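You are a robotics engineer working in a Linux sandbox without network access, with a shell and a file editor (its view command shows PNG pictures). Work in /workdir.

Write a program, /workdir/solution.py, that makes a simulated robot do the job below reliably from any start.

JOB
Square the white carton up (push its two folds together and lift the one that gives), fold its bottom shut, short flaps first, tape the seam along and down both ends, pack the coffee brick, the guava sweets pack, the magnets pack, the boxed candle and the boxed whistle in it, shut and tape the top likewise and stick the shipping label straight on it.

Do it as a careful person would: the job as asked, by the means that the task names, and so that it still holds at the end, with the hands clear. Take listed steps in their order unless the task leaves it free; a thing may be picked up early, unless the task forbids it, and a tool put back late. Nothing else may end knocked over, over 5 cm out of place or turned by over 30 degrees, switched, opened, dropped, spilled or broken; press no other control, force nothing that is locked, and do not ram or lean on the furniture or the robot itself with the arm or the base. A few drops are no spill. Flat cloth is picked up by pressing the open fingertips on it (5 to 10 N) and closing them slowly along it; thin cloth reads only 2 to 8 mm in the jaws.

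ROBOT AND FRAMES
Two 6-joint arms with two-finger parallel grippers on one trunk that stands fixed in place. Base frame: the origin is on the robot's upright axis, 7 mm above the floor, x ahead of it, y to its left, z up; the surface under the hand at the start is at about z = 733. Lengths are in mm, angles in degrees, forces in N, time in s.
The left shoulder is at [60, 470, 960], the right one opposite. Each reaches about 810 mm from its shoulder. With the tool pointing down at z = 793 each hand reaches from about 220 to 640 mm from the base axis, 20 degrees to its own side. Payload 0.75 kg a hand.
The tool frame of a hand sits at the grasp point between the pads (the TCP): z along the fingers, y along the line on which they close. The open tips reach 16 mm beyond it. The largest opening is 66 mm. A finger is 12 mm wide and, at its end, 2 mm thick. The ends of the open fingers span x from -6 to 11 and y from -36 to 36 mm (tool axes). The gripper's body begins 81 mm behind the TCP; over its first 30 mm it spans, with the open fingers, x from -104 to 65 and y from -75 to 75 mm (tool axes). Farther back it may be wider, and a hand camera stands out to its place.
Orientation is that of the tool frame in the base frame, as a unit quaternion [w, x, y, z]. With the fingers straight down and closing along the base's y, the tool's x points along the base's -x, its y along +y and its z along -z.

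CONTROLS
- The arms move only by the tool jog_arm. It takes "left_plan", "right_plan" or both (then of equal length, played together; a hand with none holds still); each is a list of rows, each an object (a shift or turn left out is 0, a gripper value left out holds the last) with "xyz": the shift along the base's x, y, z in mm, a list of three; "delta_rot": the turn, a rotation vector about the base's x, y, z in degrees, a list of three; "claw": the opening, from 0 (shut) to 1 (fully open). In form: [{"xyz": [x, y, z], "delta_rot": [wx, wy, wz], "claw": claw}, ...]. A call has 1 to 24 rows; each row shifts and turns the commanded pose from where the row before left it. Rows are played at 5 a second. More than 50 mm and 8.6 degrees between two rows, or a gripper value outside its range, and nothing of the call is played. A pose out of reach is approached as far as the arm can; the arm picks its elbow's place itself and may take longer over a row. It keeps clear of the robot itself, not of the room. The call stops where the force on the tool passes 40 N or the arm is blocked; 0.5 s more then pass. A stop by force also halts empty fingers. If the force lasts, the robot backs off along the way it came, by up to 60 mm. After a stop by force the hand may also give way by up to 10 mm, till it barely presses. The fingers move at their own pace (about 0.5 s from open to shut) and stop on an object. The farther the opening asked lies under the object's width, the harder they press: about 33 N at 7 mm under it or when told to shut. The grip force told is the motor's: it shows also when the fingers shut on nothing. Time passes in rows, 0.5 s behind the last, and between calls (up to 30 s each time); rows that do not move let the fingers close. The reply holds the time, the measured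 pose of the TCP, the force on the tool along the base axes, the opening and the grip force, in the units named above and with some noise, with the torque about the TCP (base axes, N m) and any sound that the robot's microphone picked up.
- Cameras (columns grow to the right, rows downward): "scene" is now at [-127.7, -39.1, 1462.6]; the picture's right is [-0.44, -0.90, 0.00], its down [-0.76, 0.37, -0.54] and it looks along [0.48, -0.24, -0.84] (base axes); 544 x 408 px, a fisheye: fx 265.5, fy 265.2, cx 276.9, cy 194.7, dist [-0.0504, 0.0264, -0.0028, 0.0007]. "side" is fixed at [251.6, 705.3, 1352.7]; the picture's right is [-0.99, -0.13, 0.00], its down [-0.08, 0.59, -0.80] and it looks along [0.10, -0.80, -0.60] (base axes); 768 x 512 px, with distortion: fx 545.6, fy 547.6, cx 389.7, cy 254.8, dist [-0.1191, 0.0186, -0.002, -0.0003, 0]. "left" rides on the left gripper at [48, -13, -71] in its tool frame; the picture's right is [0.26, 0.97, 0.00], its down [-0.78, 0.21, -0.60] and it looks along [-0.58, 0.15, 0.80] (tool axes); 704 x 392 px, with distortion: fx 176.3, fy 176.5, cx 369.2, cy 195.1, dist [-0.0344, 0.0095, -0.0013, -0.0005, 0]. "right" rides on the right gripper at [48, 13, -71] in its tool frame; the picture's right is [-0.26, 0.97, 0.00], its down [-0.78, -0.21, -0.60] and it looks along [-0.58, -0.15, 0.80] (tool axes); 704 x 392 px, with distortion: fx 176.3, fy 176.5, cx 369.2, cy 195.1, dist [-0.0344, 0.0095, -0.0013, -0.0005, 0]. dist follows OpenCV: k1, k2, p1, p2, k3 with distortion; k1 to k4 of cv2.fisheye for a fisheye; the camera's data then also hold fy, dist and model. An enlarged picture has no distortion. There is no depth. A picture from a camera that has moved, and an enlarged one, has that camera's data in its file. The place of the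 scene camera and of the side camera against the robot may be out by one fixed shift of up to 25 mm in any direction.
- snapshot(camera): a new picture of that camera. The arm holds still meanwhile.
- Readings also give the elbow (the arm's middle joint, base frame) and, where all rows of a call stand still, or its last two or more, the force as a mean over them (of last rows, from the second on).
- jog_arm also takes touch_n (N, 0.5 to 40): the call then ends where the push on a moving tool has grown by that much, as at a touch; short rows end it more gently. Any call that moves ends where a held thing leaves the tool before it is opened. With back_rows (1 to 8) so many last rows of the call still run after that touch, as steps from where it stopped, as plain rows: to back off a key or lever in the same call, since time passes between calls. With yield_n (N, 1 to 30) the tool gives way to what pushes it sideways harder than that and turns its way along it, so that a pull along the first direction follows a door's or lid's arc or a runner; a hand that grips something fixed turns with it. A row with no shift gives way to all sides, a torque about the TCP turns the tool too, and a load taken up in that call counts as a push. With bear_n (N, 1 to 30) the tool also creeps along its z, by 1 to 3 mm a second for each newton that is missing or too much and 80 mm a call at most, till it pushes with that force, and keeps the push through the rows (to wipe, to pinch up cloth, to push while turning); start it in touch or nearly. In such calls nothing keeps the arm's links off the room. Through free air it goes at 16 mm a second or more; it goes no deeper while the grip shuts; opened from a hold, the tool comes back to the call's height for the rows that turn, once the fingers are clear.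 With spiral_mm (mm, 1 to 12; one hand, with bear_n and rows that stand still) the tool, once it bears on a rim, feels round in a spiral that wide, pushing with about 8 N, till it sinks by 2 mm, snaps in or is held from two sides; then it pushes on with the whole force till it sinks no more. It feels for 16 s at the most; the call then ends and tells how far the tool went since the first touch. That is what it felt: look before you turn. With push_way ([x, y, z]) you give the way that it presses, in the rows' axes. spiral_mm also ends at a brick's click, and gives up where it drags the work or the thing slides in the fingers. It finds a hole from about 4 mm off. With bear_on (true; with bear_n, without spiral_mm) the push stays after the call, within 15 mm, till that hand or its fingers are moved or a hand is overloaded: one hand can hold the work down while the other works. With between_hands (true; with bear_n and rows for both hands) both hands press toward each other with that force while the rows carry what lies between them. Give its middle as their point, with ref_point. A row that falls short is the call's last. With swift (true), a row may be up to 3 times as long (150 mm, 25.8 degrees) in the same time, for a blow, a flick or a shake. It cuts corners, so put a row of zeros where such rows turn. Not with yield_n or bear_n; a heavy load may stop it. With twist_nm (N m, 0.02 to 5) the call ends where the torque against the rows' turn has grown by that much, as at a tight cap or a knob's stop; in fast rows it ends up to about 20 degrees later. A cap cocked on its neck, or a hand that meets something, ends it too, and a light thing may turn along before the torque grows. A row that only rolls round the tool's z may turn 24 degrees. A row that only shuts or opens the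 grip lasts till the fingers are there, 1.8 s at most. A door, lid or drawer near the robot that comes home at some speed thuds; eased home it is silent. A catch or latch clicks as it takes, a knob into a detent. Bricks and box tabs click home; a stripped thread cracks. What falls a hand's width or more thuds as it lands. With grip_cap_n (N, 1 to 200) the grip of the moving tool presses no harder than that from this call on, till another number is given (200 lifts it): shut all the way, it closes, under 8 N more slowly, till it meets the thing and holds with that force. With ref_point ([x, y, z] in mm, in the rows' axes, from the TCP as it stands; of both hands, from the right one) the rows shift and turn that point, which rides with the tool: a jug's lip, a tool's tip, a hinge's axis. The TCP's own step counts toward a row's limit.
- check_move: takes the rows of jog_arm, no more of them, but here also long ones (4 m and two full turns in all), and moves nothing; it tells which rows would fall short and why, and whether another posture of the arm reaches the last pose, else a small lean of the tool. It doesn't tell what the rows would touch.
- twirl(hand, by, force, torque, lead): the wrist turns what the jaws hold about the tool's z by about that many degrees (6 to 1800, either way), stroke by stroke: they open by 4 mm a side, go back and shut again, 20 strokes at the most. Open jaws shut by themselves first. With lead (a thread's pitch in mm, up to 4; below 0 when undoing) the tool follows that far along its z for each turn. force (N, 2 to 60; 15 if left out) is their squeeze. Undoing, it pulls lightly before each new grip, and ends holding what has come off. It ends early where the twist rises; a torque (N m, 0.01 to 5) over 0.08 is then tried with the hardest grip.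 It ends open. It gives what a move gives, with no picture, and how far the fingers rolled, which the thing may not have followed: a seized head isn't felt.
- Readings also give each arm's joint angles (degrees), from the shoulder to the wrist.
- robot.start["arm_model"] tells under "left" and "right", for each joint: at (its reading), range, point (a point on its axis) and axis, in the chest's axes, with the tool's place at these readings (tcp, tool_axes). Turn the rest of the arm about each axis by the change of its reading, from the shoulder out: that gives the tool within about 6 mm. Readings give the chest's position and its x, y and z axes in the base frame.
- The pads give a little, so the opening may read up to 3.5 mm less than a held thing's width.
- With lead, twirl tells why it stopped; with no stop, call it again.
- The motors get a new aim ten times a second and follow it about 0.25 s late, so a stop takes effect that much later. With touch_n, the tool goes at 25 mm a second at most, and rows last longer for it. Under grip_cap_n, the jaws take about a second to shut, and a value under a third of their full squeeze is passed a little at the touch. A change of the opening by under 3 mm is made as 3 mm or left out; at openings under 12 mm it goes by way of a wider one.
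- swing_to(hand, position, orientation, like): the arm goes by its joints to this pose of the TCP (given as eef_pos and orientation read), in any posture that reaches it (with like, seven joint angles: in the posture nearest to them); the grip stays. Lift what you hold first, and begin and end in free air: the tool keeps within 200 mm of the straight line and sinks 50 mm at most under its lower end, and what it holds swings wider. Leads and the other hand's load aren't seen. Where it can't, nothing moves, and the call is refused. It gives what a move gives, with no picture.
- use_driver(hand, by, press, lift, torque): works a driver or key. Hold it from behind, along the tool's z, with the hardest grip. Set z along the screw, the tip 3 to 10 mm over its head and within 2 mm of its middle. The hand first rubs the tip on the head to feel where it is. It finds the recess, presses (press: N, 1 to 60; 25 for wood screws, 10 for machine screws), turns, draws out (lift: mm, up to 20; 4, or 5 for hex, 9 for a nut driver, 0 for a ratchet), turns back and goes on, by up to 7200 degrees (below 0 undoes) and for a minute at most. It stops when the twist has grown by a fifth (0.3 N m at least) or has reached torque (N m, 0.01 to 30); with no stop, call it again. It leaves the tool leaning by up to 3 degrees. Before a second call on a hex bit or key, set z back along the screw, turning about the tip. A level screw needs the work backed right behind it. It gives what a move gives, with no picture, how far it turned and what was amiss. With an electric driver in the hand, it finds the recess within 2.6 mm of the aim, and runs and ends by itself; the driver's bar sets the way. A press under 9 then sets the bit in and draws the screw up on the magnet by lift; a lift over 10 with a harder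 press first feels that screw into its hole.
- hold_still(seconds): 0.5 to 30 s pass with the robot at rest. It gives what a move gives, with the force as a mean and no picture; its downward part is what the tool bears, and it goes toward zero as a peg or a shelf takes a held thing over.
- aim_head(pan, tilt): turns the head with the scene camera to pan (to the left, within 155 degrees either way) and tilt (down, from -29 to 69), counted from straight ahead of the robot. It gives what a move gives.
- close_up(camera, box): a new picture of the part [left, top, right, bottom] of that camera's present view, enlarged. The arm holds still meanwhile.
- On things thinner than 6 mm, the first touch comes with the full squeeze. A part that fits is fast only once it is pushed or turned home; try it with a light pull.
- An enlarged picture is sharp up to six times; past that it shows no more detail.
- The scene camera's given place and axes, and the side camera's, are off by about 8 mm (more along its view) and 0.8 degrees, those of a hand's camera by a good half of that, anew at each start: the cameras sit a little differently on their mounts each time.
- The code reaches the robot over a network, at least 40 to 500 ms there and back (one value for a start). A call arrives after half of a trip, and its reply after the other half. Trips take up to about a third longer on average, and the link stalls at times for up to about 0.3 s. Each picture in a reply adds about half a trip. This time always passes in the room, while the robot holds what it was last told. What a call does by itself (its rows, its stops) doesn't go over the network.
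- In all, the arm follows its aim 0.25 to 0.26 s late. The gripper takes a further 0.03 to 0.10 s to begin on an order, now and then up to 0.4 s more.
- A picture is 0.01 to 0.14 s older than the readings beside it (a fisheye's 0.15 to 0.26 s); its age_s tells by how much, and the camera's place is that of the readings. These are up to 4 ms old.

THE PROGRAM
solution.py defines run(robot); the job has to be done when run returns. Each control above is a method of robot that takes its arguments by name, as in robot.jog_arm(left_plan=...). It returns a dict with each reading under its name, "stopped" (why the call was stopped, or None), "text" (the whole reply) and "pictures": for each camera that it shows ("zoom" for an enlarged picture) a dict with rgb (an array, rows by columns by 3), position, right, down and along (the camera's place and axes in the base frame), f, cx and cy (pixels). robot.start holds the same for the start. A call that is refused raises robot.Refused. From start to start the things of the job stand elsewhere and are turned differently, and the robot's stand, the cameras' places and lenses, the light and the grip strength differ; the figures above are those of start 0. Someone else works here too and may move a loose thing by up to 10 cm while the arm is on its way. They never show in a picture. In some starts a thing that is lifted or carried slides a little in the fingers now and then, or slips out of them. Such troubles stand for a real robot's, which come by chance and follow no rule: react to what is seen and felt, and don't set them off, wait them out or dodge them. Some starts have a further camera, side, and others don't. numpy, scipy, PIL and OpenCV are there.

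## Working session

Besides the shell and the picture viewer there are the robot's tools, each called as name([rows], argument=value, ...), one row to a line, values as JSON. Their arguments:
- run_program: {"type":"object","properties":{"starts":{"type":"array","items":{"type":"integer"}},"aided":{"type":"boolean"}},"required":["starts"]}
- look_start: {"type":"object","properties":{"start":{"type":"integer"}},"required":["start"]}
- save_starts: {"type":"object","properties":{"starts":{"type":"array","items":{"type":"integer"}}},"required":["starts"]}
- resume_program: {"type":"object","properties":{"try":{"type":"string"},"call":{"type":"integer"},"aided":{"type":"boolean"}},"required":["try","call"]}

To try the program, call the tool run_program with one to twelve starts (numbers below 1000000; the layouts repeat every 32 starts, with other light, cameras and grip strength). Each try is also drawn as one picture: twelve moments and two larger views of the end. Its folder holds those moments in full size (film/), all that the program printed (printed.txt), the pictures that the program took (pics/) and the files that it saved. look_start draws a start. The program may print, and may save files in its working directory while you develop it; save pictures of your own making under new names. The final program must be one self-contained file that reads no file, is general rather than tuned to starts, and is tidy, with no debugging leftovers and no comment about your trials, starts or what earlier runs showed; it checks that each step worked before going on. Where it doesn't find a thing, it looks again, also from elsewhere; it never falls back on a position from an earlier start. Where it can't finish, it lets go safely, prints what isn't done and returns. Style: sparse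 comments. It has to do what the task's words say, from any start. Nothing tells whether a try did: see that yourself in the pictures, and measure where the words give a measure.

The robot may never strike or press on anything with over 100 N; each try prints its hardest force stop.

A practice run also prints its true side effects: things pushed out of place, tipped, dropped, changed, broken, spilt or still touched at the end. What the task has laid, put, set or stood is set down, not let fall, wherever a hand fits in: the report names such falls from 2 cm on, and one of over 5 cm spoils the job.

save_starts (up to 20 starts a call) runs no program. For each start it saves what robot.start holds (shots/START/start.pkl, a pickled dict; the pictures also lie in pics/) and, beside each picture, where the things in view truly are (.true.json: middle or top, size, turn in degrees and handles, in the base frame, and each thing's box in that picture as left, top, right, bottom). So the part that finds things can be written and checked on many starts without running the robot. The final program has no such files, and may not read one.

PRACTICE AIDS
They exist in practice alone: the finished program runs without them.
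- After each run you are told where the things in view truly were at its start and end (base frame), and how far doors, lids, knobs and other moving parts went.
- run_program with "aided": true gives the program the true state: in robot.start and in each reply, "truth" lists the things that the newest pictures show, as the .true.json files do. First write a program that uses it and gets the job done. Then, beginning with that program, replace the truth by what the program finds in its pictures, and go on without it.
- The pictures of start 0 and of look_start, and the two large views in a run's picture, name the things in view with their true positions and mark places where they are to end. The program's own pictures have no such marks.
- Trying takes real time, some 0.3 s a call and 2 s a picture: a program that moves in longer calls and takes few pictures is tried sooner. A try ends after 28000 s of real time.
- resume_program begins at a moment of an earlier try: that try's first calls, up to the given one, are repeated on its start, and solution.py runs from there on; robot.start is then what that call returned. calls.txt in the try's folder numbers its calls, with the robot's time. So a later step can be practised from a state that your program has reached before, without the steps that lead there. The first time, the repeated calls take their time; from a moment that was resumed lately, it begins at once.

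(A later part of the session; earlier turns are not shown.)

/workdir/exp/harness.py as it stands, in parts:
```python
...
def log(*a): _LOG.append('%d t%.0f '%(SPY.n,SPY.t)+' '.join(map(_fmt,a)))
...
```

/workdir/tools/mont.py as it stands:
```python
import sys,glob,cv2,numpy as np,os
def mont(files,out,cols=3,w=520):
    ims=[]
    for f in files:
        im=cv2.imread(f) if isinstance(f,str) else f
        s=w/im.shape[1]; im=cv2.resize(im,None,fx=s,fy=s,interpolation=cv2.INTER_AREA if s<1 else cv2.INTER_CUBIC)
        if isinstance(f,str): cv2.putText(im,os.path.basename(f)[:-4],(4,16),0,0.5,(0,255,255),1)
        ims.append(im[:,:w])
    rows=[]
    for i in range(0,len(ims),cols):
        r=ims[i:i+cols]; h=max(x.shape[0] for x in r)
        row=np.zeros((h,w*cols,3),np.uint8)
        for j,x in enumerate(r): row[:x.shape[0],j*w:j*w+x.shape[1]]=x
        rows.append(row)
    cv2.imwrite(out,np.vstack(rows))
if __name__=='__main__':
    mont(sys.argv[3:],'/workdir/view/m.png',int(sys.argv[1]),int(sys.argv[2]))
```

View /workdir/view/m.png

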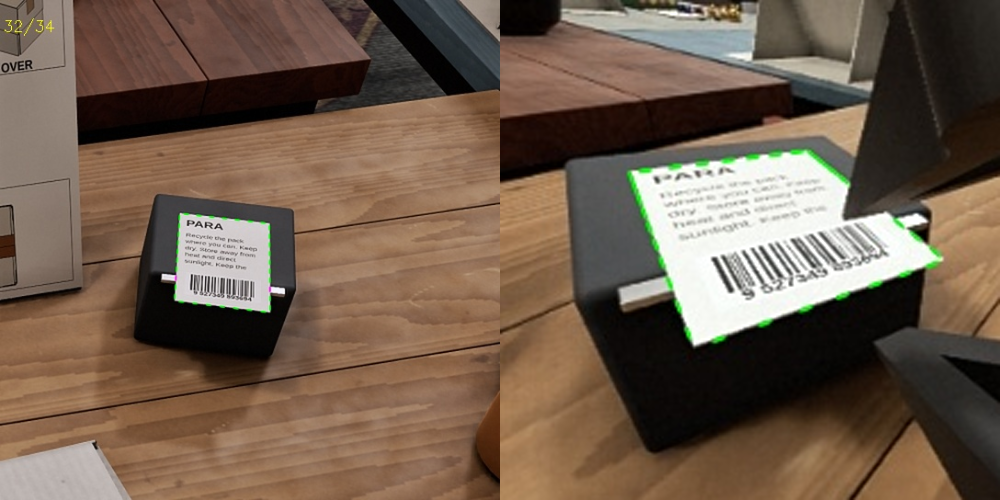

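```bash
cd /workdir && cat > tools/l.sh <<'E'
#!/bin/bash
# l.sh run from to
awk -v a=$2 -v b=$3 '$1>=a && $1<=b' /workdir/runs/$1/log.txt | grep -vE "${X:-easiest|see_label|see_gun|TEXT..stopped}" | sed -E 's/ t[0-9]+//; s/np.float64//g; s/ \(the readings.*one//' | cut -c1-${W:-140}
E
chmod +x tools/l.sh; tools/l.sh 094_start85 228 300 | grep -v see_thing; echo; tools/l.sh 094_start84 312 400 | grep -E "plan|TROUBLE|picked|TEXT" | cut -c1-260; echo; tools/l.sh 094_start87 420 449 | grep -E "plan|TROUBLE|picked|guava"; W=300 tools/l.sh 094_start87 256 256 | head -1; sed -n '1,/^def drag_open/p' src/o_carry.py
```

```text
230 see_carton 56/68 at (318 -99 111) err (0 1 0 1) skew 4 (90 89 90 89) W88 B[90 90 90 90] T[0 0 1? 1?]
233 tape (31 36 39 40 41 40 0 0 12 13) (27 28 33 25 18 34 0 0 51 50) (44 45 44 41 0 0 51 52 0 0)
234 CHECKPOINT tape1 real 599
238 see_carton 57/69 at (318 -99 111) err (0 1 0 1) skew 4 (90 88 90 90) W88 B[90 90 90? 90] T[0 0 1? 1?]
244 see_carton 52/70 at (330 18 99) err (-1 2 0 1) skew 2 (90 87 90 90) W88 B[90 90 90? 90] T[0 0 1? 1?]
246 see_carton 40/84! FAILED
246 TROUBLE the carton is not to be seen turn_over:1679>carry:1651>see_carton:1380
252 see_carton 44/74 at (331 18 99) err (-1 2 0 1) skew 2 (90 87 90 90) W88 B[90 90 90? 90?] T[0 0 1? 1?]
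257 see_carton 53/82 at (333 18 98) err (17 26 -22 -3) skew 2 (90 81 90 90) W88? B[90? 90? 90? 90?] T[0? 0? 1? 1?]
279 see_carton 47/94! FAILED
279 TROUBLE the carton is not to be seen turn_over:1679>carry:1651>see_carton:1380
285 see_carton 52/80 at (331 19 99) err (-1 2 0 1) skew 2 (90 81 90 91) W88 B[90 90 90? 90?] T[0 0 1? 1?]
287 see_carton 56/76 at (331 19 99) err (15 27 -22 -2) skew 2 (90 81 90 92) W88? B[90? 90? 90? 90?] T[0? 0? 1? 1?]

319 plan aside coffee br left (0, 15, 0, 0, 17) (223 314) (325 415)
325 TEXT ["left hand out of reach, approached as far as the arm can: row 1 (row 1: the arm would meet the robot's body; short by 3.0 mm and 
325 TROUBLE a move was out of reach fill:2592>pack_one:2432>move_aside:2392>pick:2295>line:385>move:324
335 plan aside coffee br left (0, 15, 0, 0, 17) (224 314) (325 415)
340 TEXT ["left hand out of reach, approached as far as the arm can: row 1 (row 1: the arm would meet the robot's body; short by 7.0 mm and 
340 TROUBLE a move was out of reach fill:2592>pack_one:2432>move_aside:2392>pick:2295>line:385>move:324
350 plan aside coffee br left (0, 15, 0, 0, 17) (224 314) (325 415)
356 TEXT ["left hand out of reach, approached as far as the arm can: row 1 (row 1: the arm would meet the robot's body; short by 4.0 mm and 
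356 TROUBLE a move was out of reach fill:2592>pack_one:2432>move_aside:2392>pick:2295>line:385>move:324
366 plan aside coffee br left (0, 15, 0, 0, 17) (224 314) (325 415)
371 TEXT ["left hand out of reach, approached as far as the arm can: row 1 (row 1: the arm would meet the robot's body; short by 6.0 mm and 
371 TROUBLE a move was out of reach fill:2592>pack_one:2432>move_aside:2392>pick:2295>line:385>move:324
381 plan aside coffee br left (0, 15, 0, 0, 17) (224 314) (325 415)
391 picked coffee brick 59.10 [ 3.8 -1.3  2.1 -0.3 -0.9  0.3]

427 picked magnets pack 49.00 [-0.1  2.3 -2.4  0.3  0.   0. ]
439 plan aside guava swe left (0, -15, 0.2, -12, -22) (669 189) (355 415)
443 see_thing 75/75 guava swe (2 0 -1; -0.1) (50 30)
448 TROUBLE the left arm does not reach fill:2592>pack_one:2432>move_aside:2392>pick:2295>line:385>stroke:288>__init__:276
256 TEXT ["right hand out of reach, approached as far as the arm can: row 14 (row 14: the arm would meet the robot's body; short by 4.0 mm and 0.0 degrees)"]
# ---------------------------------------------------------------- moving the carton

LYING, STANDING, UPRIGHT = HALF_WIDTH + BOARD / 2, HALF_HEIGHT + FLAP, HALF_HEIGHT + BOARD / 2


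def carton_pose(x, y, z, head, roll=0):
    return pose([x, y, z], rz(head) @ rx(roll))


def place_of(C):
    return vec(*C[:2, 3], heading(C[:3, 0]))


def moved_to(C, place):
    return pose([*place[:2], C[2, 3]], rz(place[2] - heading(C[:3, 0])) @ C[:3, :3])


def distance_from(C, place):
    return norm(offset(C, moved_to(C, place)) * [1, 1, 0, 0, 0, 4])


def wall_grip(C, side, spot, turn, off=0):
    """Both fingertips on an end wall. They hold only when the fingers are nearly square to it."""
    R = C[:3, :3] @ rx(turn) @ axes(-side * X, -side * Y)
    return fingertip(apply(C, [side * (HALF_LENGTH + BOARD + off), *spot]), R @ ry(-9 * R[2, 0]))


def carry_course(table, start, goal):
    height = table + 215 if start[4] != goal[4] else goal[2] + 20
    corners = [start, [*start[:2], height, *start[3:]], [*goal[:2], height, *goal[3:]], goal + 15 * np.eye(5)[2], goal]
    course = [start]
    for a, b, pace in zip(corners, np.array(corners[1:]), (1, 1.4, 1, 0.25)):
        course += list(np.linspace(a, b, int(max(norm((b - a)[:3]) / 16, norm((b - a)[3:]) / 5) / pace) + 2)[1:])
    return [carton_pose(*state) for state in course]


def carry(job, goal, spot, opening):
    """Lifts the carton by its end walls and sets it down at goal (x, y, z, heading, roll)."""
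    body, C = job.body, job.carton

    def plan():
        return carry_course(job.table, vec(*C[:3, 3], heading(C[:3, 0]), 90 * round(C[2, 1])), vec(*goal))

    def both(poses, offs=None):
        body.play(*[stroke(a, [wall_grip(T, a.side, spot, turns[a], off) for T in poses for off in offs or [0]],
                           push=None if offs else [pushing(-11 * a.side * T[:3, 0]) for T in poses]) for a in body.arms], learn=False)

    course, turns, entries = plan(), {}, []
    for arm in body.arms:
        def way(turn):
            return [wall_grip(C, arm.side, spot, turn, 30)] + [wall_grip(T, arm.side, spot, turn) for T in course[::-3][::-1]]
        (turns[arm],), q = easiest(arm, way, [range(0, 360, 15)], job.room("carton"), opening)
        entries.append((arm, q, opening))
    job.fly(*entries)
    C = job.see_carton()
    course = plan()
    both([C], (30, 30))
    body.settle(*body.arms, within=2.5)
    both([C], (24, 18, 12, 8, 4, 0))
    both([C] + course)
    job.carton = course[-1]
    both(course[-1:], (0, 5, 12, 20, 30))
    if lying(job.see_carton(anywhere=True, by=search_carton)) != lying(course[-1]):
        raise Failed("the carton did not turn with the hands")


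def lift_carton(job, place):
    """Sets the carton on end; if it lies, with its creased flap up."""
    x, y, head = place
    if lying(job.carton):
        carry(job, [x, y, job.table + STANDING, head - 2, -180 * job.lower.any()], (4, 0), OPENING)
    else:
        carry(job, [x, y, job.carton[2, 3], head, 0], (0, 10), 50)


def turn_over(job):
    x, y, head = job.places["packing"]
    if not lying(job.carton) and not job.lower.any():
        bring(job, slide_carton, job.places["work"], 50)
        carry(job, [x, y, job.table + LYING, head, -90], (-40, 5), 50)
    if lying(job.carton):
        bring(job, slide_carton, job.places["packing"], 70)
        carry(job, [x + 10, y, job.table + (STANDING if job.lower.any() else UPRIGHT), head, -180], (-40, -26), 50)
    if not job.lower.any():
        raise Failed("the carton does not stand on its bottom")


def rim_pinch(side, lean, turn, height=0):
    """The fingers on either face of an upright long flap, from above and clear of the short one."""
    along = min(100, HALF_LENGTH - 30 * sin(lean) / cos(lean))
    return fingertip([side * along, side * HALF_WIDTH, STANDING - 24 + height], ry(side * lean) @ rz(turn) @ DOWN)


def drag_open_carton(job, place):
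```

```bash
cd /workdir && python3 tools/mont.py 3 450 runs/094_start85/o_0246_0.jpg runs/094_start85/o_0279_0.jpg runs/094_start85/o_0244_0.jpg; cat src/f_fit.py | sed -n '1,/^class Plan/p'
```

```text
# ---------------------------------------------------------------- fitting shapes to pictures

WOOD = vec(1.32, 1, 0.73)
HUES = {"red": (3.5, 8, 0.4), "pink": (335, 19, 0.28), "blue": (212, 25, 0.3), "green": (135, 40, 0.3), "yellow": (52, 14, 0.42),
        "wood": (28, 9, 0.28), "tape": (25, 9, 0.68), "brown": (26, 16, 0.4)}


def ramp(value, width):
    return np.clip(0.5 + value / width, 0, 1)


def likeness(rgb, colour):
    """From 0 to 1, for colours balanced so that the table's wood is WOOD."""
    h, s, v = np.moveaxis(cv2.cvtColor(np.float32(rgb), cv2.COLOR_RGB2HSV), -1, 0)
    if colour in HUES:
        hue, within, least = HUES[colour]
        h = h + 30 * (s - 0.55) * (colour == "yellow")  # in shade only its saturation tells yellow from wood
        return ramp(within - np.abs(wrap(h - hue)), 5) * ramp(s - least, 0.12) * ramp(v - 0.14, 0.08)
    if colour == "table":
        return np.maximum(likeness(rgb, "wood"), likeness(rgb, "grey") / 2)
    if colour == "not wood":
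        return 1 - likeness(rgb, "wood") * (1 - likeness(rgb, "tape"))
    return {"grey": ramp(0.3 - s, 0.2) * ramp(v - 0.4, 0.3), "white": ramp(0.2 - s, 0.15) * ramp(v - 1, 0.4),
            "black": ramp(0.75 - v - 0.7 * s, 0.25)}[colour]


class Solid:
    """A prism over a convex outline, with its edges cut into short pieces."""

    def __init__(self, outline, low, high, colour, piece=16.0):
        outline = np.float32(outline)
        outline = np.c_[cv2.convexHull(outline)[:, 0], np.zeros(len(cv2.convexHull(outline)))]
        following = np.roll(outline, -1, 0)
        outward = np.cross(following - outline, Z)
        outward /= norm(outward, axis=1)[:, None]
        self.colour = colour
        self.normals, self.levels = np.r_[outward, [Z, -Z]], np.r_[(outward * outline).sum(1), high, -low]
        edges = [(a + z * Z, b + z * Z) for z in (low, high) for a, b in zip(outline, following)]
        edges += [(a + low * Z, a + high * Z) for a in outline]
        cuts = [np.linspace(a, b, int(np.ceil(norm(b - a) / piece)) + 1) for a, b in edges if norm(b - a) > 5]
        self.pieces = np.concatenate([np.stack([c[:-1], c[1:]], 1) for c in cuts])

    def hit(self, T, eye, rays):
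        """How far along each ray it is met, and on which face."""
        slopes = rays @ (T[:3, :3] @ self.normals.T) + 1e-9
        t = (self.levels - self.normals @ apply(inv(T), eye)) / slopes
        entering = np.where(slopes < 0, t, -np.inf)
        first = entering.max(-1)
        return np.where((first > 0) & (first <= np.where(slopes > 0, t, np.inf).min(-1)), first, 9.0), entering.argmax(-1)


def block(size, colour, middle=(0, 0, 0), piece=16.0):
    corners = box_corners(size) + middle
    return Solid(corners[::2, :2], corners[0, 2], corners[1, 2], colour, piece)


def circle(x, y, radius, corners=24):
    return np.array([(x + radius * cos(a), y + radius * sin(a)) for a in np.arange(corners) * 360 / corners])


def edge_evidence(picture, solids, poses, reach):
    """The pieces of edge in view (solid, place on it, normal in the picture), how well each shows at each offset, and its weight.

    Pieces that fall together in the picture share their weight."""
    owner = np.concatenate([[k] * len(s.pieces) for k, s in enumerate(solids)])
    local = np.concatenate([s.pieces for s in solids])
    ends = np.concatenate([apply(T, s.pieces) for s, T in zip(solids, poses)])
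    rays = ends.mean(1) - picture.eye
    uv = picture.project(ends)
    keep = (norm(uv[:, 1] - uv[:, 0], axis=1) > 3) & np.all((uv > 4) & (uv < vec(*picture.rgb.shape[1::-1]) - 5), (1, 2))
    keep &= ~picture.hidden(ends.mean(1))
    for s, T in zip(solids, poses):
        keep[keep] = s.hit(T, picture.eye, rays[keep])[0] > 1 - 1.5 / norm(rays[keep], axis=1)
    owner, local, ends, rays, uv = [a[keep] for a in (owner, local, ends, rays, uv)]
    across = np.cross(ends[:, 1] - ends[:, 0], rays)
    across *= 0.8 / norm(across, axis=1)[:, None]
    depth, face = np.swapaxes([s.hit(T, picture.eye, np.stack([rays - across, rays + across])) for s, T in zip(solids, poses)], 0, 1)
    front = depth.argmin(0)
    faces = np.concatenate([s.normals @ T[:3, :3].T for s, T in zip(solids, poses)])
    facing = faces[np.cumsum([0] + [len(s.normals) for s in solids])[front] + np.take_along_axis(face, front[None], 0)[0].astype(int)]
    depth = depth.min(0)
    colours = np.where(depth < 9, np.array([s.colour for s in solids])[front], "")
    step = ((depth[0, :, None] * (rays - across) - depth[1, :, None] * (rays + across)) * facing[0]).sum(1)
    keep = (colours[0] != colours[1]) | ((facing[0] * facing[1]).sum(1) < 0.85) | (np.abs(step) > 2.5)
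    if not keep.any():
        return None
    normal = (uv[:, 1] - uv[:, 0])[:, ::-1] * [1, -1]
    normal *= (np.sign((normal * (picture.project(ends[:, 0] + across) - uv[:, 0])).sum(1)) / norm(normal, axis=1))[:, None]
    along = np.linspace(uv[keep, 0], uv[keep, 1], 7)[1:-1, :, None] + normal[keep, None] * np.arange(-reach - 5, reach + 6)[:, None]
    strips = np.mean([cv2.remap(picture.balanced, np.float32(a), None, cv2.INTER_LINEAR, borderMode=cv2.BORDER_REPLICATE) for a in along], 0)
    light = np.log(strips + 0.15)
    contrast = norm(light[:, 6:-4] - light[:, 4:-6], axis=2)
    evidence = contrast / (contrast + 0.25)
    for colour in set(colours.ravel()) - {""}:
        sums = np.cumsum(likeness(strips, colour), 1)
        rise = (sums[:, 9:-1] - sums[:, 5:-5] - sums[:, 4:-6] + sums[:, :-10]) / 4
        evidence += 0.7 * np.maximum(rise * (1.0 * (colours[1, keep] == colour) - (colours[0, keep] == colour))[:, None], -0.2)
    normal, middle, length = normal[keep], uv[keep].mean(1), norm(uv[keep, 1] - uv[keep, 0], axis=1)
    apart = middle[:, None] - middle
    together = (np.abs((apart * normal).sum(2)) < 5) & (norm(apart, axis=2) < length / 2 + 1) & (np.abs(normal @ normal.T) > 0.95)
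    return owner[keep], local[keep].mean(1), normal, np.float32(evidence), 1 / together.sum(0)


def fit(pictures, solids, model, spread):
    """The values, near 0 by their spread, for which model() poses the solids as the pictures show them.

    Returns them with the number of pieces of edge that bear them out, and the number in view."""
    random = np.random.default_rng(0)
    spread = vec(*spread)
    x = np.zeros(len(spread))
    for width, reach, smooth in ((1, 60, 2.5), (0.4, 24, 1.5), (0.12, 8, 0.7)):
        poses = np.array([model(spread * (x + d)) for d in np.r_[[0 * x], 0.01 * np.eye(len(x))]])
        slopes, rows, weights = [], [], []
        for picture in pictures:
            seen = edge_evidence(picture, solids, poses[0], reach)
            if seen:
                owner, local, normal, evidence, weight = seen
                uv = picture.project(np.einsum("knij,nj->kni", poses[:, owner, :3], np.c_[local, np.ones(len(local))]))
                slopes.append(((uv[1:] - uv[0]) * normal).sum(2) / 0.01)
                rows.append(evidence)
                weights += list(weight)
        if not rows:
            return spread * x, 0, 0
        slopes, rows = np.hstack(slopes), np.vstack(rows)

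        def read(rows, steps):
            columns = np.float32(steps @ slopes + reach)
            return cv2.remap(rows, columns, 0 * columns + np.arange(len(rows), dtype=np.float32), cv2.INTER_LINEAR)

        best, steps = 0 * x, width * random.normal(size=(1500, len(x)))
        for k in range(9):
            scores = read(cv2.GaussianBlur(rows, (31, 1), smooth * max(2 - k / 3, 1)), steps).sum(1) - 0.5 * ((x + steps) ** 2).sum(1)
            elite = steps[np.argsort(-scores)[:40]]
            best, (a, b, c) = elite[0], elite[random.integers(40, size=(3, 400))]
            steps = np.r_[elite, [0 * x], a + (0.6 * (b - c) + 0.03 * width * random.normal(size=a.shape)) * (random.random(a.shape) < 0.8)]
        x, found = x + best, read(cv2.dilate(rows, np.ones((1, 3))), best[None])[0]
    inner = [(0.8 * s.pieces + 0.2 * s.pieces.mean((0, 1)), T) for s, T in zip(solids, model(spread * x)) if s.colour == solids[0].colour]
    shown, seen = colour_at(pictures, np.concatenate([apply(T, points) for points, T in inner]), solids[0].colour)
    return spread * x, (found > 0.55) @ weights * (shown.sum() >= 0.2 * seen.sum()), sum(weights)


def colour_at(pictures, points, colour):
    """For a grid of points, in how many pictures each has this colour, and in how many it is in view."""
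    sights = [p.sample(points, np.dstack([likeness(p.balanced, colour), np.ones(p.rgb.shape[:2], np.float32)]))
              * ~p.hidden(points)[..., None] for p in pictures]
    return np.moveaxis(np.sum(sights, 0), 2, 0)


def candidates(pictures, plan, outlines, turns, count=1, allowed=True, share=0.08):
    """The poses on a plan at which the outlines best cover their colours, and little around them does."""
    half = int(max(norm(outline, axis=1).max() for outline in outlines.values()) / plan.cell) + 6
    scores = np.zeros((len(turns), *plan.points.shape[:2]), np.float32)
    for colour, outline in outlines.items():
        shown, seen = colour_at(pictures, plan.points, colour)
        signs = np.float32((shown * allowed - share * seen) / np.maximum(seen, 1))
        for score, turn in zip(scores, turns):
            corners = np.int32(np.round(outline @ rz(turn)[:2, :2].T / plan.cell + half))
            pattern = cv2.fillConvexPoly(np.zeros((2 * half + 1,) * 2, np.float32), cv2.convexHull(corners[:, ::-1].copy()), 1)
            kernel = (1.7 * pattern - 0.7 * cv2.dilate(pattern, np.ones((9, 9)))) / pattern.sum()
            score += cv2.filter2D(signs, -1, kernel, borderType=cv2.BORDER_CONSTANT)
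    score, found = np.where(allowed, scores.max(0), -1), []
    for _ in range(count):
        cell = np.unravel_index(score.argmax(), score.shape)
        found.append(pose(plan.points[cell], rz(turns[scores.argmax(0)[cell]])))
        cv2.circle(score, cell[::-1], half // 2 + 4, -1, -1)
    return found
```

View /workdir/view/m.png

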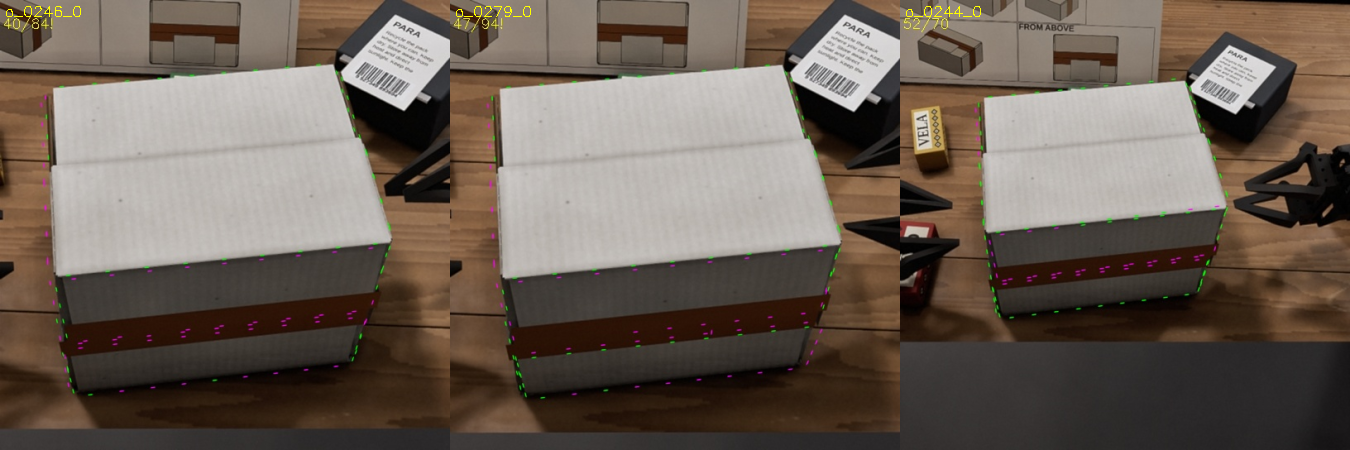

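```bash
cd /workdir && cat > /tmp/a.py <<'E'
import pickle,glob,re,numpy as np
for d in sorted(glob.glob('/workdir/runs/09[0-4]*')):
    tr=pickle.load(open(d+'/trace.pkl','rb')); N={n:i for i,(n,*_) in enumerate(tr)}
    for l in open(d+'/log.txt'):
        if 'TEXT' in l and 'out of reach' in l:
            i=N[int(l.split()[0])]; n,k,r,kw=tr[i]; a='left' if 'left hand out' in l else 'right'
            p=next(t[2] for t in tr[i-1::-1] if 'left_eef_pos' in t[2]); rows=kw[a+'_plan']
            print(d[14:],n,len(rows),np.sum([x.get('xyz',[0,0,0]) for x in rows],0).round(),(np.array(r[a+'_eef_pos'])-p[a+'_eef_pos']).round(),l[l.index('can:')+4:][:130].strip())
E
python3 /tmp/a.py | tail -14; tools/l.sh 094_start87 439 450 | grep -v "see_thing.*box"; tools/l.sh 094_start88 45 100 | grep -E "plan |magn|picked" ; tools/l.sh 094_start79 370 402 | grep -E "plan |whi|picked"; tools/l.sh 094_start85 398 425 | grep -E "plan |TROU|picked"; tools/l.sh 094_start89 292 335 | grep -E "plan |TROU|picked|held|in K"
```

```text
092_start74 378 6 [  0.   0. -36.] [ -1.   3. -31.] row 5 (row 5: the arm would meet the robot's body; short by 4.0 mm and 0.0 degrees)"]
093_start76 173 24 [ 154. -406. -283.] [ 154. -360. -287.] row 22 (row 22: the arm would meet the other arm; short by 3.0 mm and 0.0 degrees)']
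093_start76 176 6 [-1. -3. 85.] [ 1. -1.  2.] row 1 (row 1: the arm would meet the other arm; short by 30.0 mm and 2.0 degrees)']
093_start76 177 6 [ 4. -2. 84.] [0. 0. 0.] row 1 (row 1: the arm would meet the other arm; short by 40.0 mm and 3.0 degrees)']
093_start88 142 4 [0. 0. 0.] [-0.  2.  3.] row 1 (row 1: the arm can't take that pose from this posture; short by 0.0 mm and 3.0 degrees)"]
093_start88 186 4 [0. 0. 0.] [0. 1. 4.] row 1 (row 1: the arm can't take that pose from this posture; short by 0.0 mm and 4.0 degrees)"]
093_start88 237 4 [0. 0. 0.] [1. 1. 4.] row 1 (row 1: the arm can't take that pose from this posture; short by 0.0 mm and 4.0 degrees)"]
093_start88 280 4 [0. 0. 0.] [0. 1. 4.] row 1 (row 1: the arm can't take that pose from this posture; short by 0.0 mm and 4.0 degrees)"]
093_start88 323 4 [0. 0. 0.] [0. 1. 3.] row 1 (row 1: the arm can't take that pose from this posture; short by 0.0 mm and 4.0 degrees)"]
094_start84 325 6 [ -0.  -1. -36.] [ 0. -0. -5.] row 1 (row 1: the arm would meet the robot's body; short by 3.0 mm and 0.0 degrees)"]
094_start84 340 6 [ -1.  -1. -36.] [-2. -1. -2.] row 1 (row 1: the arm would meet the robot's body; short by 7.0 mm and 0.0 degrees)"]
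094_start84 356 6 [ -0.  -1. -36.] [ 0.  0. -4.] row 1 (row 1: the arm would meet the robot's body; short by 4.0 mm and 0.0 degrees)"]
094_start84 371 6 [ -0.  -1. -36.] [-0.  0. -1.] row 1 (row 1: the arm would meet the robot's body; short by 6.0 mm and 0.0 degrees)"]
094_start87 256 16 [-34.  -0. -13.] [-31.  -3. -18.] row 14 (row 14: the arm would meet the robot's body; short by 4.0 mm and 0.0 degrees)"]
439 magnets pack  in K (56 -32 2) want (55 -32 12) yaw -1.14 tilt 0 e (-1 0 -2 0 0 0) 58.10 carton (-5 -1 0)
439 plan aside guava swe left (0, -15, 0.2, -12, -22) (669 189) (355 415)
443 see_thing 75/75 guava swe (2 0 -1; -0.1) (50 30)
448 TROUBLE the left arm does not reach fill:2592>pack_one:2432>move_aside:2392>pick:2295>line:385>stroke:288>__init__:276
48 see_thing 61/63 magnets p (1 0 -0; -0.3) (50 24)
53 picked magnets pack 0.00 [ 5.1 -3.2  7.2 -0.7 -1.2 -0. ]
53 TROUBLE the magnets pack is not in the fingers make_room:2413>move_aside:2392>pick:2300
67 see_thing 38/39 magnets p (-0 0 -0; -1.1) (50 24)
67 plan aside magnets p left (0, 0, 0, 0, -22) (567 63) (325 460)
71 see_thing 62/63 magnets p (1 0 -1; -0.8) (50 24)
76 picked magnets pack 0.00 [ 4.6 -3.   7.3 -0.7 -1.2 -0.1]
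76 TROUBLE the magnets pack is not in the fingers make_room:2413>move_aside:2392>pick:2300
90 see_thing 35/39 magnets p (-6 -0 5; -0.8) (24 50)
90 plan aside magnets p right (0, -45, -0.2, 0, 0) (565 60) (280 75)
94 see_thing 53/56 magnets p (1 1 0; -2.5) (24 50)
97 picked magnets pack 23.40 [ 1.1  2.2  1.   0.4 -0.2 -0.1]
370 plan aside boxed whi left (90, 45, 0.2, -12, 22) (572 -3) (325 415)
374 see_thing 22/24 boxed whi (0 -1 0; 0.5) (45 34)
381 picked boxed whistle 11.70 [10.2  4.  11.5 -1.1 -0.6  1.3]
381 TROUBLE the boxed whistle is not in the fingers fill:2592>pack_one:2432>move_aside:2392>pick:2300
399 plan aside boxed whi left (180, -15, 0.2, 0, -22) (585 46) (355 445)
408 TROUBLE the left arm does not reach fill:2592>pack_one:2432>move_aside:2392>pick:2295>line:385>stroke:288>__init__:276
294 coffee brick  in K (55 -33 -27) want (57 -30 -18) yaw 1.96 tilt 0 e (1 -1 -1 0 0 0) 63.70 carton (-5 -1 0)
294 plan guava swe l (0, 20) 4
301 picked guava sweets pack 49.40 [-1.8  1.3 -2.3  0.2  0.4 -0.2]
307 see_held 39/58 guava swe (-1 -0 -3; -0.0) slid (2 0 -1 0 1 0)
309 TROUBLE a move was stopped in row 3 (left hand): the force on the tool passed its limit at 40 N:2429>put:2314>line:385>move:324
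318 see_held 69/69 guava swe (1 1 -1; 0.2) slid (1 0 -1 0 -1 -1)
322 guava sweets pack  in K (266 -40 -38) want (267 -41 -38) yaw -9.45 tilt 0 e (3 -1 2 0 0 1) 58.40 carton (-7 -2 0)
330 plan guava swe l (180, -30) 3
```

```bash
cd /workdir && ls && wc -l src/*
```

```text
exp
old
pics
runs
shots
solution.py
src
start0
tools
view
   129 src/a_geometry.py
   286 src/b_arm.py
    82 src/c_camera.py
   156 src/d_calib.py
   214 src/e_room.py
   166 src/f_fit.py
   155 src/g_sight.py
    49 src/l_places.py
   231 src/m_job.py
   108 src/n_square.py
   187 src/o_carry.py
   114 src/p_flaps.py
   317 src/r_tape.py
   220 src/s_pack.py
    96 src/t_label.py
   138 src/u_main.py
  2648 total
```

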